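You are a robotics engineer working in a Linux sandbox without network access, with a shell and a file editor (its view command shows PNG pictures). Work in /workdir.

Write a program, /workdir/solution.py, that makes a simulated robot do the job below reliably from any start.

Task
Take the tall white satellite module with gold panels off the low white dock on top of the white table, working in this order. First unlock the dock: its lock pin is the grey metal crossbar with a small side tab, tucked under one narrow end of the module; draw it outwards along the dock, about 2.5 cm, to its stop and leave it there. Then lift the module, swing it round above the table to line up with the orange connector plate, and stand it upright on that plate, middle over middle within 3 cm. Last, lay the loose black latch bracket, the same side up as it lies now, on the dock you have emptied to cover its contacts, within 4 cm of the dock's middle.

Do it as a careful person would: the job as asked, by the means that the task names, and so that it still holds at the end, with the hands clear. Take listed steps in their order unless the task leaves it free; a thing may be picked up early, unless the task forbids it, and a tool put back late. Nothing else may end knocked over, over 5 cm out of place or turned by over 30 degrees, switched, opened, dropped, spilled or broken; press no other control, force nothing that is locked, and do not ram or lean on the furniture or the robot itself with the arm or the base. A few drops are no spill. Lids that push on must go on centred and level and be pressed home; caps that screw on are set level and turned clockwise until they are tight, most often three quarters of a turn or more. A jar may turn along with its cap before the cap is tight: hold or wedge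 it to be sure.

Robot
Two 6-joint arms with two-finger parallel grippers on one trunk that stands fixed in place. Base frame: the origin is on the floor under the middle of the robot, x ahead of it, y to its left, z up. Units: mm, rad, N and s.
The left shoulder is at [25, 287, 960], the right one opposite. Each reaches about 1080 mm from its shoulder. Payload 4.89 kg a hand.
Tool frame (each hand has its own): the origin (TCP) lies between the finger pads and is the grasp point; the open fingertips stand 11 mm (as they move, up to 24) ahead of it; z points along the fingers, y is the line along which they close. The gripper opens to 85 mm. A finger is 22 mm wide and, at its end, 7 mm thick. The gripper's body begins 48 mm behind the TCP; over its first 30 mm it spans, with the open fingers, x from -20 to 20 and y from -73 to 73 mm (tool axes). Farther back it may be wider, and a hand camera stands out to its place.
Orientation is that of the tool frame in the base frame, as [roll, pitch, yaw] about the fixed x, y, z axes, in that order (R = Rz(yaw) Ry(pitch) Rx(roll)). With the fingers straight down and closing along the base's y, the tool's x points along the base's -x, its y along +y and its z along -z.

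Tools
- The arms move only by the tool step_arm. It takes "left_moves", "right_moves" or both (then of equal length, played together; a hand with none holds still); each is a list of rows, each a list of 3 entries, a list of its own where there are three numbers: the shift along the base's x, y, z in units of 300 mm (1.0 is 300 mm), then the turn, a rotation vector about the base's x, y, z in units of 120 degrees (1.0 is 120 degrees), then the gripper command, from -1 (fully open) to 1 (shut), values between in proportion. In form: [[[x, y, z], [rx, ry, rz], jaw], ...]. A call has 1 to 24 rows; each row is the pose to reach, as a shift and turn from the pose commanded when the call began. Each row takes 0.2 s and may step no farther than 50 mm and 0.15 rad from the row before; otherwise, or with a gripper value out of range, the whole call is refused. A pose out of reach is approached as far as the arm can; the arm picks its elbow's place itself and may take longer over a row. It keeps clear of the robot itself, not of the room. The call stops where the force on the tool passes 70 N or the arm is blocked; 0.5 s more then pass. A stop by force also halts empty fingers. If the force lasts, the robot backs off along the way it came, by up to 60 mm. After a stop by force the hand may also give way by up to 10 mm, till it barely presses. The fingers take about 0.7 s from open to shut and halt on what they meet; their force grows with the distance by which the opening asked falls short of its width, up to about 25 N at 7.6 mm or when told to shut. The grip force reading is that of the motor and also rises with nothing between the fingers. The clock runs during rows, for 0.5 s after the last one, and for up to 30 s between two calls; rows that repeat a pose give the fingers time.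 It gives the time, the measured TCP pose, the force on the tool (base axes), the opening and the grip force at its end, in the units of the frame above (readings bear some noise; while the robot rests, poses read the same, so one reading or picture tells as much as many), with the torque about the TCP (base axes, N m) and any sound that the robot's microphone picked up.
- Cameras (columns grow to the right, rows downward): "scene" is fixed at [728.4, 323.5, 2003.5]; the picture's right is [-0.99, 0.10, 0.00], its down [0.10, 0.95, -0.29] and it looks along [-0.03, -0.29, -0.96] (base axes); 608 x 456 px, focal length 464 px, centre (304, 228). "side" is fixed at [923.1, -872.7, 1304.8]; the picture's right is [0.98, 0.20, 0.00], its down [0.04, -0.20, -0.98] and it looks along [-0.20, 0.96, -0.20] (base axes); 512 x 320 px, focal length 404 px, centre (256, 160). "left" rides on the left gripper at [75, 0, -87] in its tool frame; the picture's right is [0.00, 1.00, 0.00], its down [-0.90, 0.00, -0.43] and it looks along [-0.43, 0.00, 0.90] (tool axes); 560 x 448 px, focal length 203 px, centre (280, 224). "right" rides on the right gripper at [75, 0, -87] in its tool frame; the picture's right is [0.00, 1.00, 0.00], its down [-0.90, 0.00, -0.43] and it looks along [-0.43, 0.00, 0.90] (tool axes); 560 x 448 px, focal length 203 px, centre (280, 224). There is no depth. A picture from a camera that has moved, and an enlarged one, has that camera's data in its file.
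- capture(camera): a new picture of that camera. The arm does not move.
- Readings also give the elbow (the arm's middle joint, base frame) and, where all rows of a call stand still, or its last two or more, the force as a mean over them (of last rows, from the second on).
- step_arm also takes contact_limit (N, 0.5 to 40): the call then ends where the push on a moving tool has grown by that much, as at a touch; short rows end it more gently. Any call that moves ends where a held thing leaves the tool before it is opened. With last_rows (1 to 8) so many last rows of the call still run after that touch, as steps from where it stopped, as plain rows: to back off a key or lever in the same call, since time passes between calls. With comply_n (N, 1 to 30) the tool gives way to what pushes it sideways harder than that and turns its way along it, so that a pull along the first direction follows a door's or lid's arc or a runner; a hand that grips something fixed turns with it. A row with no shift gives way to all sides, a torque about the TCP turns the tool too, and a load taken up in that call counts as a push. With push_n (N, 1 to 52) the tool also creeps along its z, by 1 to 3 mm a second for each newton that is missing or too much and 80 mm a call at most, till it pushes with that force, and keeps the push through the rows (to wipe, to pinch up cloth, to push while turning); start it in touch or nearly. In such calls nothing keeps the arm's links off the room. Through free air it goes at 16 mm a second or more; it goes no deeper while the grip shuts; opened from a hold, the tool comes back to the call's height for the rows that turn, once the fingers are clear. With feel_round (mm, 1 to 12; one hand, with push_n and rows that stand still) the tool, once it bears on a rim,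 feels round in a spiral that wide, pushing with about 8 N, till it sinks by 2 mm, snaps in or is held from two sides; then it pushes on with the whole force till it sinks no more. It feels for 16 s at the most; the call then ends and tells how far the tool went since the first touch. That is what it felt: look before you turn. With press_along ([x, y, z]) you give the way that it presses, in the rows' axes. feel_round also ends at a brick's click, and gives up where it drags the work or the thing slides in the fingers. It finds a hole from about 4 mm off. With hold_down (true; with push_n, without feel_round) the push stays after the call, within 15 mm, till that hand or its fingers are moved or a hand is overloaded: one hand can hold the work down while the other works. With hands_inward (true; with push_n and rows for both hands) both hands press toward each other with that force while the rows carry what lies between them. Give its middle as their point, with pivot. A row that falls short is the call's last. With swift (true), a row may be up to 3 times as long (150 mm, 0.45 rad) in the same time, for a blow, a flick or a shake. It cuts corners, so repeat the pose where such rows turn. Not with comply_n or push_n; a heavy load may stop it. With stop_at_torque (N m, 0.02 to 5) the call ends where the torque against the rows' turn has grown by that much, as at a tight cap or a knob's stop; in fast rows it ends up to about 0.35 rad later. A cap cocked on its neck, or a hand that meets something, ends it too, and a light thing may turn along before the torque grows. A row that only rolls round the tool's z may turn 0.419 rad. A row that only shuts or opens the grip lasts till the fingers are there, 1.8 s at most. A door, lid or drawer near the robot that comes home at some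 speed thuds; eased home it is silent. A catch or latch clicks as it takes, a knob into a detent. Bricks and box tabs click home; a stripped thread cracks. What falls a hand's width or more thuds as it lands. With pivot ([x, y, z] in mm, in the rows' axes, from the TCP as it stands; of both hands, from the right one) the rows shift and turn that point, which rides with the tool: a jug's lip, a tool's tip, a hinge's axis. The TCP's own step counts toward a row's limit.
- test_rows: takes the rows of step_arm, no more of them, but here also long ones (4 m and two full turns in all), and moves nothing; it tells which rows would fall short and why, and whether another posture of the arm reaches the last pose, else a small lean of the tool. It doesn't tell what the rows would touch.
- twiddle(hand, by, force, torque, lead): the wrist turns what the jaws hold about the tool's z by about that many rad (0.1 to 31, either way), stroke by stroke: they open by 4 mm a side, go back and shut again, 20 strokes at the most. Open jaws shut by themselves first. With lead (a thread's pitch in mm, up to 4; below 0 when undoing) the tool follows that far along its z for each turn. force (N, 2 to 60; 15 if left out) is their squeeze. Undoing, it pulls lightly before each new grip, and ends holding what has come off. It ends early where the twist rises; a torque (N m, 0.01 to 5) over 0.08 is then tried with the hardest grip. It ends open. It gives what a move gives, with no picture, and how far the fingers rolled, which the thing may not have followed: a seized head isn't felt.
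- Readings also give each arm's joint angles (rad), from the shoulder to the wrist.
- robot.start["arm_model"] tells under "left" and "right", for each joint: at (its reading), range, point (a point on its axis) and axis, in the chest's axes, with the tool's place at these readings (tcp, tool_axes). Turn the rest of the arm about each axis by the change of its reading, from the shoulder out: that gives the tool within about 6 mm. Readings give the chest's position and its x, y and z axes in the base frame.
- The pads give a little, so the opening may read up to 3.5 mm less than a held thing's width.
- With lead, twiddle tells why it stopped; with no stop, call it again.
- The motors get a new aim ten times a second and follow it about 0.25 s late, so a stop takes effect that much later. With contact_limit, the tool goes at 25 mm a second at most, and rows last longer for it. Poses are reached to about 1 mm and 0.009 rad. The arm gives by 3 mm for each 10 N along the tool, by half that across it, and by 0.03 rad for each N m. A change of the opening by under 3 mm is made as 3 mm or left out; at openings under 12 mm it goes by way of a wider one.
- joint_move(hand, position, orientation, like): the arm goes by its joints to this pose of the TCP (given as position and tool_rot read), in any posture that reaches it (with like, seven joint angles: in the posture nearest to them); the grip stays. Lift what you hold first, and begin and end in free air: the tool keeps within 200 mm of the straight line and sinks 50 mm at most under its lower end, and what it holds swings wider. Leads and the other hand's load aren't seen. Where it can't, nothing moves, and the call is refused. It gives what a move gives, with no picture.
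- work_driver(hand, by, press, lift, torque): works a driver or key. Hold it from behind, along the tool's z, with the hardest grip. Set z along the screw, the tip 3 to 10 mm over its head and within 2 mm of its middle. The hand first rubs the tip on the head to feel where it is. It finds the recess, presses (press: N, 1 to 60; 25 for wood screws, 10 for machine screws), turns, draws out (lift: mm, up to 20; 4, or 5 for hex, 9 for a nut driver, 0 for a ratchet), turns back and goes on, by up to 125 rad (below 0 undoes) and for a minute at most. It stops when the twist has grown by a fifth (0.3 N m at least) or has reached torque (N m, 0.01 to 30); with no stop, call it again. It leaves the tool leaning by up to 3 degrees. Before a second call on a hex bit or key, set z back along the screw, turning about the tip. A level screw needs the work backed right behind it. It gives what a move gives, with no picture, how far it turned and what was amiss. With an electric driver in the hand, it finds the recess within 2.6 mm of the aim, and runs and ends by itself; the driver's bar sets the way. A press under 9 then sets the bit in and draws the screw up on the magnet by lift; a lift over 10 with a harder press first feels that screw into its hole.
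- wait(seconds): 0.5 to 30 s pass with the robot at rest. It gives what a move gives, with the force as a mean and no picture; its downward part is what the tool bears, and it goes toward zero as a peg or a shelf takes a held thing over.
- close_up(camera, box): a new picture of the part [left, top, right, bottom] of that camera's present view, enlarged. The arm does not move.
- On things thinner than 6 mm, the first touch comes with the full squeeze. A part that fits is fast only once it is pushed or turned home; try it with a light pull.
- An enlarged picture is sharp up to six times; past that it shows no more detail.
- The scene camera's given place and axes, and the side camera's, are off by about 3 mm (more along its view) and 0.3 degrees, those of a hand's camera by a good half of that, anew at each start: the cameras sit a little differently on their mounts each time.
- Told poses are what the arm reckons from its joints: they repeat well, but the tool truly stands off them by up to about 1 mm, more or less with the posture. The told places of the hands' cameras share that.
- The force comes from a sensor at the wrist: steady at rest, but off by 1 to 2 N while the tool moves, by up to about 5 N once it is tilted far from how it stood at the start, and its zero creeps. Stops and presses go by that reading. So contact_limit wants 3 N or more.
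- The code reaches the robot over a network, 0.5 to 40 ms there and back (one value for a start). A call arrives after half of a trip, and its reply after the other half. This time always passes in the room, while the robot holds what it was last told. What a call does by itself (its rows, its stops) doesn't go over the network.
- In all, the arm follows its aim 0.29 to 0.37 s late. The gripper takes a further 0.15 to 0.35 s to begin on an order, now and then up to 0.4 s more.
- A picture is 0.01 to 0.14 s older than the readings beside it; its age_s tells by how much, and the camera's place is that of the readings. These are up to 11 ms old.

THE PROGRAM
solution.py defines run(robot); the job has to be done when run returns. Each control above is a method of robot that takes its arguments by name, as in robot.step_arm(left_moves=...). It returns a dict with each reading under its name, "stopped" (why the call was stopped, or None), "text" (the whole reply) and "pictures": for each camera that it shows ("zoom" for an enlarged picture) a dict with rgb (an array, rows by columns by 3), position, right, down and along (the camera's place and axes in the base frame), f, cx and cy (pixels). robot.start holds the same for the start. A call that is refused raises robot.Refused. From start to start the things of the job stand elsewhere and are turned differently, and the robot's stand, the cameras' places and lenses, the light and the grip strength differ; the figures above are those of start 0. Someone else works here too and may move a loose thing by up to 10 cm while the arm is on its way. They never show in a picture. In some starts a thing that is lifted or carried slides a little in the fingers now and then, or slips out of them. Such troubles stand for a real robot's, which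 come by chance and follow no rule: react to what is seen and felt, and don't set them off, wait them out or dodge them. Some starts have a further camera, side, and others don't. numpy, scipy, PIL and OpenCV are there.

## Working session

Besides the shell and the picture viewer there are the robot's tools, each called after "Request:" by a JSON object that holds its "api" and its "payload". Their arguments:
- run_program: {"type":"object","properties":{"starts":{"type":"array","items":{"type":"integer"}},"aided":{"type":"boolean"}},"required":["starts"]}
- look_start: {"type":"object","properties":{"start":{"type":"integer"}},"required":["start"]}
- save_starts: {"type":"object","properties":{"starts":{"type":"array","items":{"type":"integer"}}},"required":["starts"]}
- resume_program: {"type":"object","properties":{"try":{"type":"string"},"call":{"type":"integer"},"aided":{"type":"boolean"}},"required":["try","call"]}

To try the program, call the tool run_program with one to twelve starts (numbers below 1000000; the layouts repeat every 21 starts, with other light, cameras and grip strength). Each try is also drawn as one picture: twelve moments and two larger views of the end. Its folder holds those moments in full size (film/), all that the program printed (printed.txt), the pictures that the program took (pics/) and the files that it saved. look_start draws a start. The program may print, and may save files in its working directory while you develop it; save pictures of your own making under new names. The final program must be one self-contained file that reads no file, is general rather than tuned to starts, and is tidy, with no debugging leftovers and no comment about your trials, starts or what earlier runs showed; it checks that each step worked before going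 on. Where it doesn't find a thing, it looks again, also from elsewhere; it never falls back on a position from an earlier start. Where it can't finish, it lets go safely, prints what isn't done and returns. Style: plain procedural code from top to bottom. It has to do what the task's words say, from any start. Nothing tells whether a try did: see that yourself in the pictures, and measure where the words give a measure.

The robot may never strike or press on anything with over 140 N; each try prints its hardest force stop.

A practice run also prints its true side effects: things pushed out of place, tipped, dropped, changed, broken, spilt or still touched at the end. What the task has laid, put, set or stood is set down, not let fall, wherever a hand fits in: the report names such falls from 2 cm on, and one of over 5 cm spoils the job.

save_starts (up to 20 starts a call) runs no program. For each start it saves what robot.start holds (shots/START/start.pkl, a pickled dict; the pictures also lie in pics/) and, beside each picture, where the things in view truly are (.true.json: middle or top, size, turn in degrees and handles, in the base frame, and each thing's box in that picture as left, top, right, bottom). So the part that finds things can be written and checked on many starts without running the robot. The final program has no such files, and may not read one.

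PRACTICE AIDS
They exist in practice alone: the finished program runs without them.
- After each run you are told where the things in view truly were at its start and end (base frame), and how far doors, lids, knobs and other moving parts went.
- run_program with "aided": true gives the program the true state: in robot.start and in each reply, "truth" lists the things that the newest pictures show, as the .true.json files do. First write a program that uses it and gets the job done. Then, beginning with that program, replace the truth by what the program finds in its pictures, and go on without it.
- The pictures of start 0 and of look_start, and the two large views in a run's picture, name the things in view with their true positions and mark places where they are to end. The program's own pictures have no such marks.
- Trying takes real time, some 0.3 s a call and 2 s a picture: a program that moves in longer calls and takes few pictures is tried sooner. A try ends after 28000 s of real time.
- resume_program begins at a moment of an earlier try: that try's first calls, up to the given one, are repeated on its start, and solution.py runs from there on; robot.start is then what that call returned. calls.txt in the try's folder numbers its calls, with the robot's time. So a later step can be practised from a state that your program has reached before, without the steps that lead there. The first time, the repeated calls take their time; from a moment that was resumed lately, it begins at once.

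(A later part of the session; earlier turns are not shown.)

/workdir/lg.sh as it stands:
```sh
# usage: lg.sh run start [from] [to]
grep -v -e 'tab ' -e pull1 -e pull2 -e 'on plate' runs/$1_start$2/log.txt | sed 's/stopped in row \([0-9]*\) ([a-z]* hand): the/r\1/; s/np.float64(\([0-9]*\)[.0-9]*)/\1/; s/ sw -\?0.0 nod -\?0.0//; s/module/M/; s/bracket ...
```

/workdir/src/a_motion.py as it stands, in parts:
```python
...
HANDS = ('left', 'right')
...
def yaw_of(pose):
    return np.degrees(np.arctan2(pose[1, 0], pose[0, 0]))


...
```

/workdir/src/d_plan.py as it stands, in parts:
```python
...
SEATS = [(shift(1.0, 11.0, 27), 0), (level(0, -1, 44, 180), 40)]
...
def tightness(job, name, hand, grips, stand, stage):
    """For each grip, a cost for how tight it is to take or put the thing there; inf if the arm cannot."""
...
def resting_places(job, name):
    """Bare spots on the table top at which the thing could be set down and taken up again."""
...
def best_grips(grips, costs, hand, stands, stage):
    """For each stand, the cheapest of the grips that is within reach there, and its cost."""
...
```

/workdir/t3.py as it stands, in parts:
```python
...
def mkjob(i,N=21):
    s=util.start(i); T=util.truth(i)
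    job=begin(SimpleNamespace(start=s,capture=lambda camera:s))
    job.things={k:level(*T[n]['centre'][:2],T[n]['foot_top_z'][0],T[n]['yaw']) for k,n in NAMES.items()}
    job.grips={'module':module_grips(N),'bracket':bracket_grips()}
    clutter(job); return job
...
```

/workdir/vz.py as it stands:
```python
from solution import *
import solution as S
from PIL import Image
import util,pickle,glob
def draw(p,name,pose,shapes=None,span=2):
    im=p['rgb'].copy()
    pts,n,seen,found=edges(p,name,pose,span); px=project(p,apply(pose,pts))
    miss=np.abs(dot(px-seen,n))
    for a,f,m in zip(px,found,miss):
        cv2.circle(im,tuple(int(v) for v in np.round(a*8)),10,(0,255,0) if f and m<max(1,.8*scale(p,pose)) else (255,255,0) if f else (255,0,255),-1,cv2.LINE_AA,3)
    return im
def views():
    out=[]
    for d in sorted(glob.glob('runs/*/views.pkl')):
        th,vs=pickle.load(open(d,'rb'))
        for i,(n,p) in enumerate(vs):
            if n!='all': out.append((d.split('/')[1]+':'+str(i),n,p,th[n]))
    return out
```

```bash
cd /workdir; cat src/e_task.py src/z_log.py
```

```text
# ---------------------------------------------------------------- close looks

def nearest_hands(pose):
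    return HANDS if pose[1, 3] > 0 else HANDS[::-1]


def wall_view(hand, module):
    """The direction from which a hand best sees the markers in one of the module's walls."""
    across = module[:3, 1] * np.sign(module[:3, 1] @ (ARM_BASE * MIRROR[hand] - module[:3, 3]))
    return across + 0.4 * Z


def inspect(job, name):
    """Measures a thing at rest with a hand's camera. False if it is not where it was thought to be."""
    pose = job.things[name]
    for hand in nearest_hands(pose):
        park(job, OTHER[hand])
        view = (wall_view(hand, pose), 400) if name == 'module' else (np.array([-0.4, 0, 1]), 320, ['module'])
        if viewpoint(job, hand, spot(pose, 0, 0, SIZE[name][2] / 2), *view):
            picture = snap(job, hand, corners(pose, SIZE[name], 25))
            near = best_of(picture, name, [pose @ turn(Z, twist) for twist in (-3, 0, 3)], 18)
            seen, share = fit(picture, name, near, upright=name != 'module' and tilt_of(pose) < 1.5)
            log(job, 'inspect', name, hand, seen, share)
            if share < 0.6 and name != 'plate':
                askew, better = askew_fit(picture, name, pose)
                log(job, 'inspect askew', name, hand, askew, better)
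                if better > 0.65:
                    seen, share = askew, better
            if share > 0.5:
                job.things[name] = standing(name, seen)
            return share > 0.5
    raise Trouble(f'no camera could be brought to the {name}')


def measure(job, name):
    """Brings a thing's pose up to date, searching for it if it has moved."""
    search = sightings(job, name)
    while not inspect(job, name):
        job.things[name] = next(search)
    return job.things[name]


# ---------------------------------------------------------------- step 1: the lock pin

TAB = np.array([84.0, -69.5, 73.0])     # the lock pin's tab in the dock's frame, while locked
PIN_TRAVEL = 26.0


def pin_grip(job):
    """A hand, and its pose for pinching the tab from the side, camera underneath."""
    dock = job.things['dock']
    for slope, hand in product((45, 40, 50, 35, 55), nearest_hands(dock)):
        z = Y * np.sin(np.radians(slope)) - Z * np.cos(np.radians(slope))
        pose = pointing(TAB - 17 * z, z, -Y)
        stations = dock @ np.array([pose @ shift(0, 0, -STAND_OFF), pose, shift(PIN_TRAVEL + 6) @ pose])
        if arm_room(job, hand, stations, ['dock', 'module']).min() > 4:
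            return hand, pose
    raise Trouble('no arm reaches the lock pin')


def unlock(job):
    hand, pose = pin_grip(job)
    dock = job.things['dock']
    park(job, OTHER[hand])
    drawn = 0.0
    for short in (0, 3, -2, 5):
        grip = dock @ shift(drawn) @ pose @ shift(0, 0, -short)
        job.jaw[hand] = 40
        travel(job, hand, grip @ shift(0, 0, -STAND_OFF))
        follow(job, hand, [grip @ shift(0, 0, -20)], 20)
        follow(job, hand, [grip], 4, contact_limit=6)
        set_jaw(job, hand, 0)
        squeeze = job.reading[hand + '_finger_force']
        log(job, 'tab', hand)
        at_stop = False
        if 4.5 < opening(job, hand) < 12:
            follow(job, hand, [shift(*(PIN_TRAVEL - 6 - drawn) * dock[:3, 0]) @ tool(job, hand)], 4, contact_limit=20)
            log(job, 'pull1', hand)
            at_stop = not follow(job, hand, [shift(*14 * dock[:3, 0]) @ tool(job, hand)], 1, contact_limit=5)
            drawn = spot(inverse(dock) @ tool(job, hand))[0] - TAB[0]
            at_stop = at_stop and drawn > PIN_TRAVEL - 5 and 4.5 < opening(job, hand) < 12
            log(job, 'pull2', hand, drawn)
        set_jaw(job, hand, 36)
        follow(job, hand, [tool(job, hand) @ shift(0, 0, -STAND_OFF)], 20)
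        if at_stop:
            job.grips = {'module': module_grips(squeeze), 'bracket': bracket_grips()}
            return
    raise Trouble('the lock pin is not drawn to its stop')


# ---------------------------------------------------------------- carrying

def holds(job, hand, name):
    return 12 < opening(job, hand) < 36 if name == 'module' else abs(opening(job, hand) - BRACKET_WIDTH) < 8


def carry(job, hand, name, way, pace, **options):
    """Moves the held thing. False if it has left the fingers."""
    if not follow(job, hand, way, pace, **options) and holds(job, hand, name):
        raise Trouble(f'the arm was stopped while carrying the {name}')
    return holds(job, hand, name)


def release(job, hand, name):
    """Lets go and backs away."""
    set_jaw(job, hand, 48 if name == 'module' else 85)
    job.holder = None
    here = tool(job, hand)
    follow(job, hand, [here @ shift(0, 0, -STAND_OFF) if name == 'module' else shift(0, 0, 45) @ here], 15)


# ---------------------------------------------------------------- step 2: the module

def lean_of(pose):
    """By how much the module's top leans towards its +y (its swing) and towards its +x (its nod)."""
    return np.degrees([np.arctan2(-pose[2, 1], pose[2, 2]), -np.arcsin(pose[2, 0])])


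def grip_bar(job, hand, grip):
    """Shuts the fingers on the module's bar, as deep as they go. False if they do not sit well."""
    stand = job.things['module']
    pose, inward = stand @ grip.pose, stand[:3, :3] @ grip.inward
    job.jaw[hand] = 48
    travel(job, hand, stand @ grip.take[0])
    follow(job, hand, [pose @ shift(0, 0, -22)], 20)
    if not follow(job, hand, [shift(*-7 * inward) @ pose], 4, contact_limit=5):
        log(job, 'early touch', hand)
        return False
    set_jaw(job, hand, grip.width + 2.5)
    log(job, 'narrow', hand)
    follow(job, hand, [shift(*7 * inward) @ pose], 1, contact_limit=6)
    log(job, 'deep', hand, round(inward @ gap(pose, tool(job, hand))[0], 1))
    for _ in range(4):
        set_jaw(job, hand, 0)
        log(job, 'bar shut', hand, round(opening(job, hand) - grip.width, 1))
        if opening(job, hand) < grip.width + 0.2:
            return holds(job, hand, 'module')
        job.jaw[hand] = grip.width + 4
        here = tool(job, hand)
        send(job, hand, [here] * 4 + [shift(*-inward * (1 + 1.3 * (opening(job, hand) - grip.width))) @ here])
    return False


def take_module(job, hand, grip):
    """Takes the module by its bar, tips it and lifts it. False if it is not held."""
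    if not grip_bar(job, hand, grip):
        return False
    job.holder, job.in_hand = hand, inverse(grip.pose)
    stand = job.things['module']
    return carry(job, hand, 'module', [*stand @ np.array(grip.take[2:-1]), lifted(grip, stand) @ grip.carried], 5, contact_limit=30)


def watch(job, hand, grip, with_plate):
    """The other hand's look at the held module, and at the plate under it: their poses as that camera
    sees them (None for a thing that is not there)."""
    held, plate = tool(job, hand) @ job.in_hand, job.things['plate']
    picture = snap(job, OTHER[hand], np.vstack([corners(held, SIZE['module'], 30)] + [corners(plate, SIZE['plate'], 15)] * with_plate))
    module, share = held, 0
    for nod in (0, -3, 3, -6, 6, -9, 9, -13, 13):
        guesses = [held @ about(BAR, grip.pose[:3, 1], nod) @ leaning(BAR, swing) for swing in range(-10, 23, 2)]
        found = fit(picture, 'module', best_of(picture, 'module', guesses, 12), upright=False)
        module, share = max((module, share), found, key=lambda entry: entry[1])
        if share > 0.85:
            break
    rel = inverse(tool(job, hand) @ inverse(grip.pose)) @ module
    log(job, 'watch', 'module', hand, module, share, 'slid', np.round(spot(rel, *BAR) - BAR, 1), round(lean_of(rel)[0], 1))
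    if share < 0.5:
        return None, None
    job.in_hand = inverse(tool(job, hand)) @ module
    if not with_plate:
        return module, None
    for span, twists in ((21, (-3, 0, 3)), (66, range(-15, 16, 5))):
        seen, share = fit(picture, 'plate', best_of(picture, 'plate', [plate @ turn(Z, twist) for twist in twists], span))
        log(job, 'watch', 'plate', hand, seen, share)
        if share > 0.55:
            break
    if share < 0.4:
        return module, None
    job.things['plate'] = level(*seen[:2, 3], TABLE, yaw_of(seen))
    return module, seen


def line_up(job, hand, grip, end, goal, edge, over):
    """Brings the held module's lowest edge over its place (shifted by over) on a seat of the plate, or else
    on the table at the end pose. Gives that place as the watching camera sees it, and the edge's height over it."""
    for _ in range(6):
        module, plate = watch(job, hand, grip, goal is not None)
        if module is None or goal is not None and plate is None:
            break
        seat = end if goal is None else level(*plate[:3, 3], yaw_of(plate)) @ SEATS[goal][0]
        swing, nod = lean_of(module)
        dip = 75 * abs(np.sin(np.radians(nod)))
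        aim = seat @ shift(*over + dip * Z) @ leaning(edge, swing, nod)
        miss = spot(aim, *edge) - spot(module, *edge)
        log(job, 'miss', hand, np.round(seat[:3, :3].T @ miss, 1), round(wrap(yaw_of(aim) - yaw_of(module)), 1))
        if np.linalg.norm(miss[:2]) < (5 if goal is None else 1.2) and abs(wrap(yaw_of(aim) - yaw_of(module))) < 1:
            return seat, over[2] - miss[2]
        poses = [aim @ about(BAR, X, more) @ inverse(module) @ tool(job, hand) for more in range(0, 13, 4)]
        poses = [pose for pose in poses if arm_room(job, hand, pose, ['module'], ['module']) > 0]
        if not poses or not carry(job, hand, 'module', poses[:1], 10):
            break
    return None, None


def roll_upright(job, hand, module, edge):
    """Rolls the module upright about the edge it has landed on and hands its weight over. Gives the way it went."""
    swing, nod = lean_of(module)
    pivot = np.add(edge, [75 * np.sign(nod), 0, 0])
    rolls = [module @ inverse(leaning(pivot, swing, nod)) @ leaning(pivot, swing * k, nod * k) @ inverse(module) for k in np.linspace(1, 0, 9)]
    here, bar = tool(job, hand), spot(module, *BAR)
    way = np.array(rolls) @ here
    if arm_room(job, hand, np.array([*way, way[-1] @ shift(0, 0, -STAND_OFF)]), ['module'], ['module']).min() < 0:
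        way = [shift(*spot(roll, *bar) - bar) @ here for roll in rolls]
        log(job, 'plain roll')
    follow(job, hand, way, 6)
    follow(job, hand, [shift(0, 0, -7) @ tool(job, hand)], 1, contact_limit=9)
    return list(way)


def stand_module(job, hand, grip, end, goal):
    """Stands the hovering module at its end pose, on a seat of the plate or on the table, under the other
    hand's eye. It hangs aslant, so it is landed on its lowest edge and rolled upright. False if that fails."""
    edge, clearance = ((0, 42, 0), 27) if goal == 0 else (EDGE, 14)
    job.things['module'] = tool(job, hand) @ job.in_hand
    ahead = joints(hand, end @ np.array(grip.put))
    if not viewpoint(job, OTHER[hand], spot(end, 0, 0, 120), wall_view(OTHER[hand], end), 430, others=ahead):
        log(job, 'no viewpoint')
        return False
    aside = 0.0
    for along in (0, 2.5, -2.5, 5, -5):
        seat, height = line_up(job, hand, grip, end, goal, edge, np.array([along, aside, clearance]))
        if seat is None:
            return False
        way = [tool(job, hand)]
        if follow(job, hand, [shift(0, 0, 5 - height) @ way[0]], 2, contact_limit=4):
            follow(job, hand, [shift(0, 0, -8 - height) @ way[0]], 0.7, contact_limit=3)
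        log(job, 'touch', hand, round(tool(job, hand)[2, 3] - way[0][2, 3] + height, 1))
        module = watch(job, hand, grip, False)[0]
        if module is not None and min(spot(module @ shift(x), *edge)[2] for x in (-75, 75)) - seat[2, 3] < 7:
            way += roll_upright(job, hand, module, edge)
            module = watch(job, hand, grip, False)[0]
            off = None if module is None else inverse(seat) @ module
            log(job, 'stood', hand, off)
            if off is not None and tilt_of(off) < 4 and abs(off[2, 3]) < 7 and (goal != 1 or abs(off[1, 3]) < 4.5):
                job.things['module'] = end
                return True
            aside -= 0 if off is None else np.clip(0.7 * off[1, 3], -5, 5)
        if not holds(job, hand, 'module') or not carry(job, hand, 'module', way[::-1], 6):
            return False
    return False


def module_is_seated(job):
    pose = inverse(job.things['plate']) @ job.things['module']
    log(job, 'module on plate', pose)
    return np.hypot(*pose[:2, 3]) < 24 and 18 < pose[2, 3] < 52 and tilt_of(pose) < 4 and abs(wrap(2 * yaw_of(pose))) < 16


def move_module(job):
    prices = [cost for _, cost in SEATS]

    def seats():
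        return [(job.things['plate'] @ pose, price) for (pose, _), price in zip(SEATS, prices)]

    for _ in range(8):
        start = measure(job, 'module')
        if module_is_seated(job):
            return
        if box_distance(start[None, :3, 3], job.things['plate'], SIZE['plate']) > 40:
            locate(job, 'plate')
        hand, grip, end, goal = plan(job, 'module', seats())
        log(job, 'plan', job.note, goal, end)
        park(job, OTHER[hand])
        held = take_module(job, hand, grip)
        for attempt in range(4):
            way = held and carry_way(job, 'module', hand, grip, start, end)
            held = held and carry(job, hand, 'module', way, 10)
            before = job.things['plate']
            if not held or stand_module(job, hand, grip, end, goal) or not holds(job, hand, 'module'):
                break
            log(job, 'back', hand)
            park(job, OTHER[hand])
            held = carry(job, hand, 'module', way[::-1], 10)
            job.things['module'] = start
            if held:
                locate(job, 'plate')
                if goal is not None and np.linalg.norm(gap(before, job.things['plate'])[0]) < 15:
                    prices[goal] += 100
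                _, _, end, goal = plan(job, 'module', seats(), (hand, grip))
                log(job, 'plan', job.note, goal, end)
                park(job, OTHER[hand])
        else:
            raise Trouble('the module cannot be stood on the plate')
        log(job, 'release', hand)
        release(job, hand, 'module')
        if job.things['module'] is not end:
            grip.cost += 10
            locate(job, 'module')
    raise Trouble('the module is not standing on the plate')


# ---------------------------------------------------------------- step 3: the bracket

def take_bracket(job, hand, grip):
    """Takes the bracket across its waist after a last look at it, and lifts it. False if it is not held."""
    stand = job.things['bracket']
    job.jaw[hand] = 85
    travel(job, hand, stand @ grip.take[0])
    picture = snap(job, hand, corners(stand, SIZE['bracket'], 25))
    seen, share = fit(picture, 'bracket', best_of(picture, 'bracket', [stand], 15))
    log(job, 'last look', hand, inverse(stand) @ seen, share)
    if share < 0.5:
        return False
    stand = shift(*gap(stand, seen)[0][:2]) @ stand
    deeper = 5 if tilt_of(stand) > 3 else 0
    pose = stand @ shift(0, 0, -deeper) @ grip.pose
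    follow(job, hand, [stand @ shift(0, 0, 30) @ grip.pose], 20)
    follow(job, hand, [pose], 4, contact_limit=5)
    if np.linalg.norm(gap(tool(job, hand), pose)[0]) > 6 + deeper:
        log(job, 'early touch', hand, np.round(gap(tool(job, hand), pose)[0], 1))
        return False
    set_jaw(job, hand, 0)
    log(job, 'waist shut', hand)
    if not holds(job, hand, 'bracket'):
        return False
    job.holder = hand
    up = lifted(grip, stand)
    return carry(job, hand, 'bracket', [shift(*gap(stand, up)[0]) @ pose, up @ grip.pose], 8)


def bracket_is_laid(job):
    pose = inverse(job.things['dock']) @ job.things['bracket']
    log(job, 'bracket on dock', pose)
    return np.hypot(*pose[:2, 3]) < 32 and pose[2, 3] > 55 and tilt_of(pose) < 6 and abs(pose[0, 0]) > 0.65


def move_bracket(job):
    for _ in range(8):
        start = measure(job, 'bracket')
        if bracket_is_laid(job):
            return
        hand, grip, end, goal = plan(job, 'bracket', [(job.things['dock'] @ pose, cost) for pose, cost in BEDS])
        log(job, 'plan', job.note, goal, end)
        park(job, OTHER[hand])
        if take_bracket(job, hand, grip) and carry(job, hand, 'bracket', carry_way(job, 'bracket', hand, grip, start, end), 14):
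            follow(job, hand, [shift(0, 0, -5) @ end @ grip.pose], 2, contact_limit=4)
            log(job, 'laid', hand, np.round(gap(end @ grip.pose, tool(job, hand))[0], 1))
            job.things['bracket'] = end
        release(job, hand, 'bracket')
        if job.things['bracket'] is not end:
            grip.cost += 10
            locate(job, 'bracket')
    raise Trouble('the bracket is not lying on the dock')


# ---------------------------------------------------------------- the job

def survey(job):
    """Finds the things. The dock is hidden under the module, which stands squarely on it."""
    for name in ('module', 'plate', 'bracket'):
        locate(job, name)
    clutter(job)
    module = measure(job, 'module')
    job.things['dock'] = level(*module[:2, 3], TABLE, yaw_of(module))


def put_down(job):
    """Sets down whatever is held, right where it is."""
    hand = job.holder
    name = next((name for name in ('module', 'bracket') if hand and holds(job, hand, name)), None)
    if name:
        follow(job, hand, [shift(0, 0, -160) @ tool(job, hand)], 4, contact_limit=4)
        if name == 'module':
            roll_upright(job, hand, tool(job, hand) @ job.in_hand, EDGE)
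        release(job, hand, name)


def run(robot):
    job = begin(robot)
    steps = [(survey, 'find the things'), (unlock, 'unlock the dock'), (move_module, 'stand the module on the plate'),
             (move_bracket, 'lay the bracket on the dock'), (move_module, 'check that the module still stands on the plate')]
    try:
        while steps:
            steps[0][0](job)
            steps.pop(0)
    except (Trouble, robot.Refused) as trouble:
        print(f'Stopped: {trouble}. Not done:', '; '.join(text for _, text in steps))
        log(job, 'STOPPED', trouble)
    try:
        put_down(job)
        for hand in HANDS:
            park(job, hand)
    except (Trouble, robot.Refused) as trouble:
        print(f'The arms are not parked: {trouble}')


NAMES={'module':'satellite module','dock':'corner dock','plate':'spare connector plate','bracket':'small latch bracket'}
def truths(o):
    T={t['name']:t for t in o.get('truth',[])}
    return {k:(T[n]['centre'],T[n]['yaw'],T[n]['tilt'],T[n]['foot_top_z'][0]) for k,n in NAMES.items() if n in T}
LOG=open('log.txt','w')
def fmt(a):
    if isinstance(a,np.ndarray) and a.shape==(4,4):
        return f"[{a[0,3]:.1f} {a[1,3]:.1f} {a[2,3]:.1f} yaw {yaw_of(a):.1f} sw {lean_of(a)[0]:.1f} nod {lean_of(a)[1]:.1f}]"
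    if isinstance(a,float): return f'{a:.2f}'
    return str(a)
def log(job,*a):
    o=job.reading; s=f"{o['clock']:.0f}s "+' '.join(map(fmt,a))
    if len(a)>1 and isinstance(a[1],str) and a[1] in HANDS:
        h=a[1]; s+=f" | F{np.round(force(job,h)).astype(int).tolist()} op {opening(job,h)} N {o[h+'_finger_force']} {str(o.get('stopped') or '')[:40]}"
    LOG.write(s+'\n'); LOG.flush()
_send=send
def send(job,hand,poses,**o):
    ok=_send(job,hand,poses,**o)
    odd=[l for l in job.reading['text'].split('\n') if not l.startswith(('clock','left','right','chest'))]
    e=np.linalg.norm(gap(tool(job,hand),poses[-1])[0])
    if (odd and not o.get('contact_limit')) or (ok and e>6): log(job,'   !!',hand,round(e,1),' '.join(odd)[:200],angles(job,hand).round(2))
    return ok
```

Request:
{"api": "run_program", "payload": {"starts": [190,330,324,329,323,5]}}

```text
start 190: the program ran to its end; ended at 174 s after 80 calls; force stops 0; side effects: none; picture: runs/041_start190/film.png
truly, at the start (base frame, mm): corner dock lock pin middle [859.0, 36.0, 985.0], slid to 26.0 (shut 0.0, open 26.0); satellite module middle [892.0, 94.0, 1100.0], turned -107.0 degrees; spare connector plate middle [812.0, 670.0, 942.0], turned -78.0 degrees; small latch bracket middle [699.0, 144.0, 930.0], turned -107.0 degrees; corner dock middle [892.0, 94.0, 956.0], turned -107.0 degrees
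truly, at the end (base frame, mm): corner dock lock pin middle [852.0, 12.0, 985.0], slid to 0.0 (shut 0.0, open 26.0); satellite module middle [824.0, 671.0, 1072.0], turned -78.0 degrees; spare connector plate middle [812.0, 670.0, 942.0], turned -78.0 degrees; small latch bracket middle [891.0, 90.0, 1005.0], turned 93.0 degrees; corner dock middle [892.0, 94.0, 956.0], turned -107.0 degrees
truly, parts that move: corner dock lock pin slides from 0 (shut) to 26 (open) mm: 26 at the start, -0 to 26 on the way, 0 at the end; corner dock contact block slides from 0 (shut) to 3 (open) mm: -0 at the start, -0 to -0 on the way, -0 at the end

start 330: the program ran to its end; ended at 261 s after 116 calls; force stops 0; side effects: none; picture: runs/041_start330/film.png
truly, at the start (base frame, mm): corner dock lock pin middle [1001.0, -246.0, 985.0], slid to 26.0 (shut 0.0, open 26.0); satellite module middle [1034.0, -189.0, 1100.0], turned -107.0 degrees; spare connector plate middle [942.0, 350.0, 942.0], turned 40.0 degrees; small latch bracket middle [813.0, -115.0, 930.0], turned 178.0 degrees; corner dock middle [1034.0, -189.0, 956.0], turned -107.0 degrees
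truly, at the end (base frame, mm): corner dock lock pin middle [994.0, -269.0, 985.0], slid to 2.3 (shut 0.0, open 26.0); satellite module middle [942.0, 348.0, 1089.0], turned -139.0 degrees; spare connector plate middle [942.0, 350.0, 942.0], turned 40.0 degrees; small latch bracket middle [1019.0, -199.0, 1005.0], turned -137.0 degrees; corner dock middle [1034.0, -189.0, 956.0], turned -107.0 degrees
truly, parts that move: corner dock lock pin slides from 0 (shut) to 26 (open) mm: 26 at the start, -0 to 26 on the way, 2.3 at the end; corner dock contact block slides from 0 (shut) to 3 (open) mm: -0 at the start, -0 to 1.7 on the way, -0 at the end

start 324: the program ran to its end; ended at 178 s after 86 calls; force stops 0; side effects: none; picture: runs/041_start324/film.png
truly, at the start (base frame, mm): corner dock lock pin middle [860.0, -458.0, 985.0], slid to 26.0 (shut 0.0, open 26.0); satellite module middle [893.0, -401.0, 1100.0], turned -107.0 degrees; spare connector plate middle [774.0, 88.0, 942.0], turned -81.0 degrees; small latch bracket middle [680.0, -312.0, 930.0], turned -23.0 degrees; corner dock middle [893.0, -401.0, 956.0], turned -107.0 degrees
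truly, at the end (base frame, mm): corner dock lock pin middle [852.0, -483.0, 985.0], slid to -0.0 (shut 0.0, open 26.0); satellite module middle [783.0, 88.0, 1072.0], turned -81.0 degrees; spare connector plate middle [773.0, 88.0, 942.0], turned -81.0 degrees; small latch bracket middle [892.0, -403.0, 1005.0], turned 73.0 degrees; corner dock middle [893.0, -401.0, 956.0], turned -107.0 degrees
truly, parts that move: corner dock lock pin slides from 0 (shut) to 26 (open) mm: 26 at the start, -0 to 26 on the way, -0 at the end; corner dock contact block slides from 0 (shut) to 3 (open) mm: -0 at the start, -0 to -0 on the way, -0 at the end

start 329: the program ran to its end; ended at 202 s after 102 calls; force stops 0; side effects: none; picture: runs/041_start329/film.png
truly, at the start (base frame, mm): corner dock lock pin middle [860.0, -600.0, 985.0], slid to 26.0 (shut 0.0, open 26.0); satellite module middle [893.0, -542.0, 1100.0], turned -107.0 degrees; spare connector plate middle [853.0, 0.0, 942.0], turned 137.0 degrees; small latch bracket middle [682.0, -434.0, 930.0], turned 137.0 degrees; corner dock middle [893.0, -542.0, 956.0], turned -107.0 degrees
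truly, at the end (base frame, mm): corner dock lock pin middle [852.0, -625.0, 985.0], slid to -0.0 (shut 0.0, open 26.0); satellite module middle [853.0, 1.0, 1089.0], turned -42.0 degrees; spare connector plate middle [853.0, 0.0, 942.0], turned 137.0 degrees; small latch bracket middle [890.0, -543.0, 1005.0], turned 72.0 degrees; corner dock middle [893.0, -542.0, 956.0], turned -107.0 degrees
truly, parts that move: corner dock lock pin slides from 0 (shut) to 26 (open) mm: 26 at the start, -0 to 26 on the way, -0 at the end; corner dock contact block slides from 0 (shut) to 3 (open) mm: -0 at the start, -0 to -0 on the way, -0 at the end
Stopped: the left arm found no free way. Not done: check that the module still stands on the plate

start 323: the program ran to its end; ended at 150 s after 75 calls; force stops 0; side effects: none; picture: runs/041_start323/film.png
truly, at the start (base frame, mm): corner dock lock pin middle [932.0, 183.0, 985.0], slid to 26.0 (shut 0.0, open 26.0); satellite module middle [915.0, 247.0, 1100.0], turned -62.0 degrees; spare connector plate middle [585.0, 409.0, 942.0], turned -67.0 degrees; small latch bracket middle [732.0, 95.0, 930.0], turned 163.0 degrees; corner dock middle [915.0, 247.0, 956.0], turned -62.0 degrees
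truly, at the end (base frame, mm): corner dock lock pin middle [944.0, 160.0, 985.0], slid to -0.0 (shut 0.0, open 26.0); satellite module middle [595.0, 413.0, 1072.0], turned -67.0 degrees; spare connector plate middle [585.0, 409.0, 942.0], turned -67.0 degrees; small latch bracket middle [894.0, 255.0, 1005.0], turned -62.0 degrees; corner dock middle [915.0, 247.0, 956.0], turned -62.0 degrees
truly, parts that move: corner dock lock pin slides from 0 (shut) to 26 (open) mm: 26 at the start, -0 to 26 on the way, -0 at the end; corner dock contact block slides from 0 (shut) to 3 (open) mm: -0 at the start, -0 to -0 on the way, -0 at the end

start 5: the program ran to its end; ended at 184 s after 92 calls; force stops 0; side effects: none; picture: runs/041_start5/film.png
truly, at the start (base frame, mm): corner dock lock pin middle [832.0, 383.0, 985.0], slid to 26.0 (shut 0.0, open 26.0); satellite module middle [815.0, 447.0, 1100.0], turned -62.0 degrees; spare connector plate middle [474.0, 581.0, 942.0], turned -52.0 degrees; small latch bracket middle [717.0, 267.0, 930.0], turned 67.0 degrees; corner dock middle [815.0, 447.0, 956.0], turned -62.0 degrees
truly, at the end (base frame, mm): corner dock lock pin middle [844.0, 360.0, 985.0], slid to -0.0 (shut 0.0, open 26.0); satellite module middle [484.0, 584.0, 1072.0], turned -52.0 degrees; spare connector plate middle [474.0, 580.0, 942.0], turned -53.0 degrees; small latch bracket middle [814.0, 449.0, 1005.0], turned 118.0 degrees; corner dock middle [815.0, 447.0, 956.0], turned -62.0 degrees
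truly, parts that move: corner dock lock pin slides from 0 (shut) to 26 (open) mm: 26 at the start, -0 to 26 on the way, -0 at the end; corner dock contact block slides from 0 (shut) to 3 (open) mm: -0 at the start, -0 to -0 on the way, -0 at the end
```

```bash
cd /workdir; cat > t10.py <<'E'
from t3 import *
import sys
i=int(sys.argv[1]); N=float(sys.argv[2])
job=mkjob(i,N); name='module'
start=job.things[name]; grips=job.grips[name]
print({k:(np.round(v[:3,3]),round(yaw_of(v))) for k,v in job.things.items()})
goals=[(job.things['plate']@p,c) for p,c in SEATS]
stops=resting_places(job,name); print(len(stops),'stops')
own=np.array([g.cost for g in grips])
for hand in HANDS:
    t=own+tightness(job,name,hand,grips,start,'take')
    print(hand,'take',[(grips[k].label,round(t[k])) for k in np.argsort(t)[:8] if np.isfinite(t[k])], np.isfinite(t).sum())
    b,p=best_grips(grips,t,hand,stops,'put'); print('   stops reachable',np.isfinite(p).sum())
    for gi,(end,c) in enumerate(goals):
        u=own+tightness(job,name,hand,grips,end,'put')
        print(hand,'put',gi,[(grips[k].label,round(u[k])) for k in np.argsort(u)[:8] if np.isfinite(u[k])], np.isfinite(u).sum())
        b,p=best_grips(grips,u,hand,stops,'take'); print('   stops takeable',np.isfinite(p).sum())
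E
OMP_NUM_THREADS=1 python3 t10.py 3 21; OMP_NUM_THREADS=1 python3 t10.py 3 28
```

```text
{'module': (array([1034., -189.,  975.]), -107), 'dock': (array([1034., -189.,  920.]), -107), 'plate': (array([967., 184., 920.]), -72), 'bracket': (array([ 832., -214.,  920.]), -153)}
152 stops
left take [] 0
   stops reachable 0
left put 0 [((25, 60, 0), 84), ((40, 50, 0), 85), ((30, 60, 0), 87), ((35, 60, 0), 93), ((25, 60, 24), 96), ((40, 50, 24), 97), ((30, 60, 24), 99), ((35, 60, 24), 105)] 25
   stops takeable 49
left put 1 [] 0
   stops takeable 0
right take [((35, -40, 108), 109), ((25, -50, 108), 118), ((30, -50, 108), 118), ((35, -60, 66), 126), ((35, -50, 108), 128), ((40, -40, 108), 154), ((25, -60, 108), 165), ((40, -60, 66), 166)] 13
   stops reachable 6
right put 0 [] 0
   stops takeable 0
right put 1 [] 0
   stops takeable 0
{'module': (array([1034., -189.,  975.]), -107), 'dock': (array([1034., -189.,  920.]), -107), 'plate': (array([967., 184., 920.]), -72), 'bracket': (array([ 832., -214.,  920.]), -153)}
152 stops
left take [] 0
   stops reachable 0
left put 0 [((30, 40, 0), 17), ((35, 40, 0), 24), ((30, 40, 15), 25), ((30, 40, 31), 33), ((35, 40, 18), 33), ((25, 50, 0), 36), ((30, 50, 0), 36), ((30, 40, 42), 39)] 65
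   stops takeable 49
left put 1 [] 0
   stops takeable 0
right take [((35, -50, 51), 69), ((30, -40, 70), 70), ((35, -40, 83), 87), ((25, -50, 70), 89), ((30, -50, 70), 89), ((40, -40, 59), 95), ((35, -50, 83), 106), ((30, -60, 42), 108)] 21
   stops reachable 7
right put 0 [] 0
   stops takeable 0
right put 1 [] 0
   stops takeable 0
```

```bash
cd /workdir; sh lg.sh 041 330; echo; sh lg.sh 041 329 | tail -32
```

```text
6s sighting M scene [1038.7 -187.6 975.0 yaw -107.2] 0.91
8s sighting plate scene [944.1 349.9 920.0 yaw 40.6] 0.75
8s sighting B scene [817.1 -113.8 920.0 yaw 178.1] 0.95
15s inspect M R [1038.7 -188.3 976.8 yaw -107.1 sw -0.1 nod 0.1] 1.00
34s inspect M R [1038.9 -188.3 976.6 yaw -107.2 sw -0.2 nod 0.0] 1.00
39s sighting plate scene [944.1 350.0 920.0 yaw 40.6] 0.75
39s plan (206, [('r', (35, -40, 107)), ('l', (30, -30, 0))]) None [910.9 76.1 920.0 yaw -137.1]
51s narrow R | F[-4, 2, -1] op 29.2 N 0.8 
54s deep R -5.30 | F[-2, 2, 1] op 28.9 N 0.1 r9 force
55s bar shut R -0.50 | F[-3, 2, 0] op 26.0 N 23.7 
70s    !! R 57.10 r8 held thing L the tool; the commanded pose is now the measured one [0.36 0.75 0.61 2.15 1.58 2.56] | F[-1, 1, 1] op 0.0 N 19.6 stopped in row 8 (
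70s release R | F[-1, 1, 1] op 0.0 N 19.6 r8 held 
81s sighting M scene [851.1 32.6 920.0 yaw -154.0] 0.85
88s inspect M L [851.4 32.1 919.8 yaw -153.6 sw 0.1 nod 0.1] 1.00
92s sighting plate scene [944.1 350.0 920.0 yaw 40.6] 0.75
92s plan (50, [('l', (25, -30, 0))]) 1 [944.7 349.2 964.0 yaw -139.4]
106s narrow L | F[0, -1, -1] op 27.2 N 0.1 
110s deep L 0.50 | F[0, 0, 0] op 27.6 N 0.2 r14 force
111s bar shut L -0.40 | F[-1, 2, 1] op 24.8 N 23.2 
134s watch M L [939.8 360.2 1010.4 yaw -139.2 sw 12.5 nod 1.4] 0.93 slid [ 3.4 -2.6 -2.1] 2.20
134s watch plate L [939.9 351.6 920.0 yaw 40.9 sw 0.1 nod -0.0] 0.74
134s miss L [  5.7   8.8 -18.8] 0.10 | F[-1, 0, -15] op 24.8 N 24.3 
136s watch M L [941.0 348.9 992.0 yaw -139.2 sw 12.6 nod 1.4] 0.93 slid [ 3.7 -1.5 -1.5] 2.30
136s watch plate L [940.0 351.8 919.7 yaw 40.9 sw 0.1 nod -0.1] 0.64
136s miss L [-0.9 -0.6 -0.7] 0.00 | F[0, 0, -15] op 24.8 N 23.0 
141s touch L -1.10 | F[0, -1, -13] op 24.8 N 23.8 r13 force
141s watch M L [941.5 347.5 976.2 yaw -139.1 sw 12.2 nod 1.3] 0.95 slid [ 3.2 -1.9 -1.5] 2.20
147s watch M L [940.8 349.9 963.5 yaw -139.2 sw -0.1 nod 0.2] 0.89 slid [ 3.4 -2.2 -1.9] 1.90
147s stood L [0.7 1.0 -0.2 yaw -0.1 sw -0.1 nod 0.2] | F[-1, 0, -8] op 24.8 N 24.0 r8 force 
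147s release L | F[-1, 0, -8] op 24.8 N 24.0 r8 force 
164s inspect M L [945.2 349.0 963.2 yaw -138.8 sw 0.0 nod 0.1] 1.00
173s inspect B R [806.5 -127.1 916.2 yaw 178.5 sw -0.0 nod 0.1] 0.18
173s inspect askew B R [804.3 -137.7 938.3 yaw -0.7 sw 29.1 nod -9.4] 0.49
182s sighting B scene [808.8 -140.2 920.0 yaw 179.0] 0.92
189s inspect B R [805.9 -139.1 917.7 yaw 179.1 sw -0.0 nod -0.2] 0.87
189s B on dock [21.5 -236.9 0.0 yaw -73.8]
189s plan (71, [('r', -35)]) 37 [1019.9 -198.2 993.0 yaw -137.1]
198s last look R [0.2 3.2 -2.0 yaw 0.1] 0.86 | F[-2, 1, 2] op 85.2 N 0.1 
204s waist shut R | F[-1, 0, 2] op 68.0 N 23.9 
242s laid R [ 0.3 -0.1  0.2] | F[-1, 3, 2] op 68.0 N 24.3 r11 forc
249s inspect B R [1022.6 -200.5 995.1 yaw -137.9 sw -0.0 nod 0.1] 0.71
249s B on dock [16.4 -11.7 73.0 yaw -30.8]
257s inspect M L [945.5 348.9 964.0 yaw -138.8 sw -0.3 nod 0.1] 0.98

96s narrow R | F[2, 0, 4] op 29.2 N 0.8 
99s deep R 3.50 | F[1, 1, 4] op 29.6 N 2.3 r16 forc
100s bar shut R 2.70 | F[0, 0, 4] op 29.2 N 22.5 
103s bar shut R -0.50 | F[2, 0, 5] op 26.0 N 25.6 
127s watch M R [860.3 5.3 1007.8 yaw -43.6 sw 8.8 nod -0.8] 0.97 slid [-1.1  4.3 -3.4] -1.50
127s watch plate R [851.8 1.7 919.0 yaw 137.3 sw -0.2 nod 0.1] 0.69
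127s miss R [ -4.7  -6.7 -21.5] 0.90 | F[0, 0, -14] op 26.0 N 25.8 
130s watch M R [851.4 4.3 985.6 yaw -42.5 sw 9.0 nod -0.4] 0.95 slid [-1.   4.8 -3.7] -1.50
130s watch plate R [851.9 2.0 918.9 yaw 137.3 sw -0.1 nod 0.1] 0.60
130s miss R [2.1 0.3 0.3] -0.20 | F[1, 0, -14] op 26.0 N 25.8 
131s watch M R [853.9 2.5 986.1 yaw -43.1 sw 8.9 nod -0.7] 0.95 slid [-1.4  4.4 -3.7] -1.40
131s watch plate R [852.0 2.1 918.7 yaw 137.3 sw -0.1 nod 0.1] 0.61
131s miss R [-1.6  0.1 -0.1] 0.30 | F[1, 1, -13] op 26.0 N 25.7 
132s watch M R [852.7 2.9 986.0 yaw -42.6 sw 9.1 nod -0.6] 0.94 slid [-1.3  4.7 -3.4] -1.40
132s watch plate R [851.9 2.1 918.8 yaw 137.3 sw -0.1 nod 0.0] 0.61
132s miss R [-0.   0.5  0.2] -0.10 | F[1, 0, -14] op 26.0 N 25.7 
137s touch R 0.30 | F[1, 0, -10] op 26.0 N 25.7 r12 forc
137s watch M R [853.1 3.2 972.4 yaw -42.6 sw 8.9 nod -0.6] 0.98 slid [-1.2  4.6 -3.6] -1.50
143s watch M R [851.6 2.9 962.9 yaw -42.9 sw 0.1 nod 0.2] 0.98 slid [-1.4  3.9 -3.9] -1.20
143s stood R [-0.8 -0.6 0.1 yaw -0.2 sw 0.1 nod 0.2] | F[1, 2, -5] op 26.0 N 25.7 r6 force
143s release R | F[1, 2, -5] op 26.0 N 25.7 r6 force
153s inspect M R [852.5 1.0 965.0 yaw -42.5 sw -0.0 nod 0.1] 0.98
156s inspect B R [681.9 -434.1 921.1 yaw 136.5 sw -0.1 nod 0.1] 0.92
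156s B on dock [-40.4 -230.8 0.0 yaw -116.2]
156s plan (0, [('r', 0)]) 13 [890.3 -541.2 993.0 yaw 72.7]
163s last look R [1.4 0.0 1.7 yaw -0.1 sw 0.0 nod -0.1] 0.83 | F[0, 0, 0] op 85.2 N 0.0 
169s waist shut R | F[0, 0, 1] op 68.4 N 25.3 
181s laid R [-0.5  0.1 -0.4] | F[0, 0, 1] op 68.4 N 25.6 r11 forc
186s inspect B R [888.8 -541.1 995.4 yaw 72.3 sw -0.1 nod -0.1] 0.64
186s B on dock [0.3 -1.5 73.0 yaw 179.6]
196s    !! L 25.00  [0.8  0.42 1.27 2.48 2.56 0.66] | F[-2, 0, -1] op 85.2 N 0.0 
196s STOPPED the L arm found no free way
```

View /workdir/runs/041_start330/film.png

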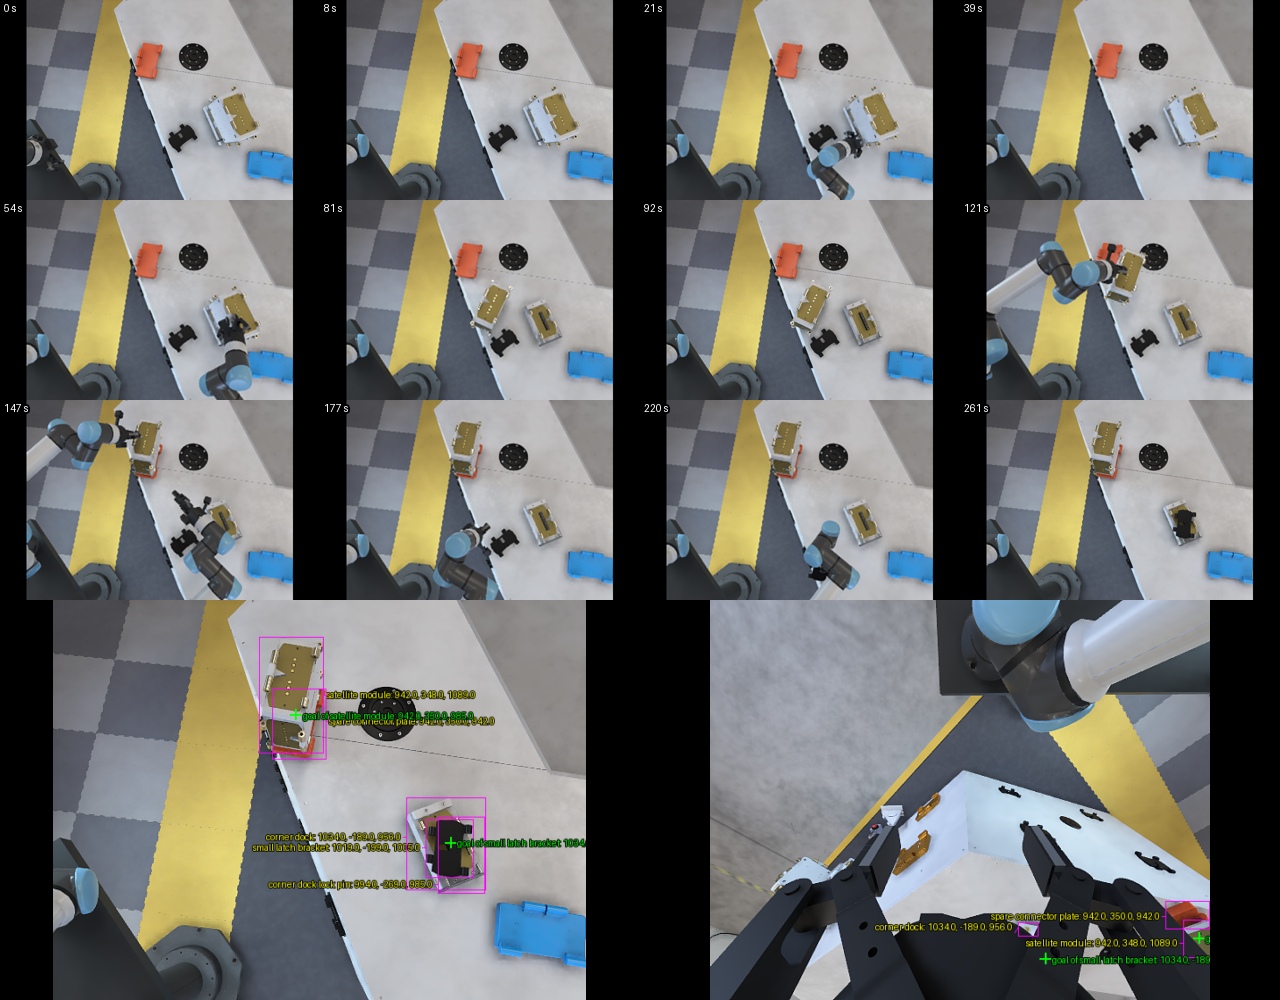

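```bash
cd /workdir; sed -n 18,40p runs/041_start330/calls.txt | cut -c1-200; grep -e 'tab ' -e pull runs/041_start330/log.txt; for s in 190 324 329 323 5; do echo == $s; sh lg.sh 041 $s | grep -e plan -e deep -e 'bar shut' -e '!!' -e stood -e slid -e early| cut -c1-130 | awk '/slid/{if(n++>0)next} /plan/{n=0} {print}'; done; nproc
```

```text
18 19.3 s step_arm
19 21.4 s step_arm
20 22.9 s step_arm
21 24.9 s step_arm
22 27.9 s step_arm
23 29.4 s step_arm
24 31.1 s step_arm
25 34.2 s step_arm
26 34.2 s close_up
27 39.3 s step_arm
28 39.3 s capture
29 39.9 s close_up
30 46.4 s step_arm
31 48.0 s step_arm
32 49.9 s step_arm
33 51.2 s step_arm
34 53.5 s step_arm
35 54.9 s step_arm
36 60.2 s step_arm
37 64.0 s step_arm
38 67.7 s step_arm
39 70.0 s step_arm
40 72.7 s step_arm
23s tab right | F[-5, -2, 4] op 8.1 N 23.6 
25s pull1 right | F[-3, 2, 4] op 8.1 N 24.2 
28s pull2 right 27.15 | F[0, 1, 2] op 8.1 N 23.7 stopped in row 12 (right hand): the forc
== 190
34s plan (82, [('l', (40, 0, 66))]) 0 [818.4 656.2 947.0 yaw -78.4]
50s deep L 4.00 | F[2, -1, 0] op 30.4 N 1.6 r16 force
51s bar shut L 2.60 | F[2, 0, 2] op 29.4 N 20.5 
54s bar shut L -0.40 | F[3, -1, 2] op 26.4 N 21.4 
85s watch M L [808.2 651.6 996.4 yaw -79.3 sw 18.1 nod -1.0] 0.74 slid [-1.2  2.3 -4.7] 3.30
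102s stood L [-0.1 0.6 0.2 yaw 0.6 sw 0.3 nod -0.2] | F[0, 1, -5] op 26.7 N 21.4 r8 force 
121s plan (21, [('l', -25)]) 15 [890.3 92.8 993.0 yaw 93.0]
== 324
34s plan (17, [('r', (35, -30, 0))]) 0 [786.5 91.1 947.0 yaw -80.9]
49s deep R 0.40 | F[0, 0, 2] op 29.1 N 0.4 r12 forc
50s bar shut R 0.70 | F[1, -1, 4] op 27.2 N 20.9 
53s bar shut R -0.30 | F[2, -1, 5] op 26.2 N 20.5 
80s watch M R [777.7 92.4 994.6 yaw -80.6 sw 15.9 nod 1.0] 0.98 slid [ 1.7  1.6 -3.9] 2.50
95s stood R [0.4 -2.2 0.5 yaw -0.2 sw 0.5 nod 0.1] | F[0, -1, -3] op 26.2 N 20.6 r7 force
116s plan (0, [('r', 0)]) 13 [891.3 -402.5 993.0 yaw 72.6]
== 329
36s plan (67, [('r', (35, 30, 20))]) 1 [851.1 -1.3 964.0 yaw -42.8]
50s deep R 3.20 | F[0, 0, 2] op 29.2 N 1.5 r16 forc
52s bar shut R 2.30 | F[0, 0, 4] op 28.8 N 22.8 
55s bar shut R -0.10 | F[1, 0, 4] op 26.4 N 25.8 
62s    !! R 20.60  [-0.09  0.9   0.02  1.24  2.18 -1.33] | F[0, 0, 2] op 48.0 N 0.0 
75s plan (74, [('r', (35, 40, 20))]) 1 [851.1 -1.2 964.0 yaw -42.8]
99s deep R 3.50 | F[1, 1, 4] op 29.6 N 2.3 r16 forc
100s bar shut R 2.70 | F[0, 0, 4] op 29.2 N 22.5 
103s bar shut R -0.50 | F[2, 0, 5] op 26.0 N 25.6 
127s watch M R [860.3 5.3 1007.8 yaw -43.6 sw 8.8 nod -0.8] 0.97 slid [-1.1  4.3 -3.4] -1.50
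143s stood R [-0.8 -0.6 0.1 yaw -0.2 sw 0.1 nod 0.2] | F[1, 2, -5] op 26.0 N 25.7 r6 force
156s plan (0, [('r', 0)]) 13 [890.3 -541.2 993.0 yaw 72.7]
196s    !! L 25.00  [0.8  0.42 1.27 2.48 2.56 0.66] | F[-2, 0, -1] op 85.2 N 0.0 
== 323
36s plan (10, [('l', (25, 30, 0))]) 0 [592.6 408.8 947.0 yaw -66.5]
52s deep L 0.30 | F[-1, 0, -1] op 27.6 N 0.1 r15 force
54s bar shut L -0.40 | F[-3, -1, 0] op 24.8 N 23.0 
75s watch M L [584.5 408.2 999.2 yaw -66.2 sw 13.0 nod 0.3] 1.00 slid [-0.9 -0.3  3.7] 2.10
89s stood L [-1.1 -0.1 -0.0 yaw 0.1 sw 0.5 nod 0.0] | F[-1, -1, -10] op 25.2 N 23.5 r7 force 
106s plan (60, [('l', 15)]) 22 [894.8 254.8 993.0 yaw -62.4]
== 5
35s plan (1, [('l', (25, 0, 0))]) 0 [484.5 580.7 947.0 yaw -52.5]
49s deep L 0.60 | F[0, 1, 3] op 28.0 N 0.1 r15 force
50s bar shut L -0.80 | F[0, 1, 3] op 24.4 N 20.8 
60s    !! L 26.80  [-0.2   0.8   0.02  1.04  1.62  1.85] | F[0, 0, 1] op 48.4 N 0.0 
73s plan (1, [('l', (25, 0, 0))]) 0 [484.5 580.7 947.0 yaw -52.5]
87s deep L 1.00 | F[1, 1, 3] op 27.7 N 0.4 r14 force
88s bar shut L -0.00 | F[0, 1, 4] op 25.2 N 20.9 
111s watch M L [474.4 576.2 988.8 yaw -52.3 sw 15.8 nod -0.2] 0.67 slid [-3.1  6.2 -7.5] 3.80
129s stood L [2.3 -0.7 -0.1 yaw 0.6 sw -0.2 nod -0.1] | F[1, 4, -5] op 25.2 N 20.8 r7 force 
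148s plan (0, [('l', 0)]) 13 [814.1 447.9 993.0 yaw 117.6]
2
```

```bash
cd /workdir; OMP_NUM_THREADS=1 python3 t3.py 24
```

```text
N 24.0
0 m:r(35, -40, 23) c87 ->(-140,-170,-0) | m:l(30, 0, 0) c1 ->goal0 | b:r35 c19 ->goal170 5s
1 m:l(35, 0, 64) c41 ->goal0 | b:l-25 c21 ->goal-160 5s
2 m:r(30, -20, 0) c58 ->(-230,-155,-15) | m:l(25, 0, 0) c1 ->goal0 | b:r10 c1 ->goal-180 8s
3 m:r(35, -40, 105) c190 ->(-125,-215,30) | m:l(30, 50, 0) c36 ->goal0 | b:r-45 c45 ->goal-20 5s
4 m:r(30, -20, 0) c60 ->(85,-245,-0) | m:l(30, 0, 0) c1 ->goal0 | b:r10 c1 ->goal-180 7s
5 m:l(25, 0, 0) c1 ->goal0 | b:l0 c0 ->goal-180 3s
6 m:r(35, 0, 64) c41 ->goal0 | b:r10 c1 ->goal-180 8s
7 m:r(25, -20, 0) c5 ->goal0 | b:r0 c0 ->goal-180 3s
8 m:l(30, 20, 0) c5 ->goal0 | b:l10 c73 ->goal10 3s
9 m:r(30, -30, 0) c10 ->goal0 | b:r0 c0 ->goal-180 4s
10 m:r(30, -40, 56) c101 ->(190,-230,-0) | m:l(30, 0, 0) c1 ->goal0 | b:l0 c72 ->(115,-185,90) | b:r40 c23 ->goal170 8s
11 m:l(30, -10, 0) c2 ->goal0 | b:l0 c0 ->goal-180 3s
12 m:r(30, -20, 0) c115 ->(115,-230,75) | m:r(35, 30, 0) c57 ->goal-180 | b:r0 c0 ->goal-180 10s
13 m:r(30, 40, 0) c57 ->goal-180 | b:r0 c0 ->goal-180 4s
14 m:r(35, 40, 46) c88 ->goal-180 | b:r0 c0 ->goal-180 10s
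15 m:r(30, -40, 91) c188 ->(-230,-215,-30) | m:l(25, -30, 0) c50 ->goal-180 | b:r-35 c71 ->goal-30 8s
16 m:r(30, -20, 0) c57 ->(-200,-215,-60) | m:l(25, 0, 0) c1 ->goal0 | b:r0 c0 ->goal-180 6s
17 m:r(30, -10, 0) c55 ->(-245,-230,15) | m:l(25, 0, 0) c1 ->goal0 | b:r0 c0 ->goal-180 8s
18 m:l(30, 0, 0) c1 ->goal0 | b:l0 c0 ->goal-180 3s
19 m:l(35, 0, 64) c41 ->goal0 | b:l25 c57 ->goal20 2s
20 m:r(30, -20, 0) c99 ->(-230,-155,-15) | m:l(30, 10, 0) c42 ->goal-180 | b:r10 c1 ->goal-180 7s
```

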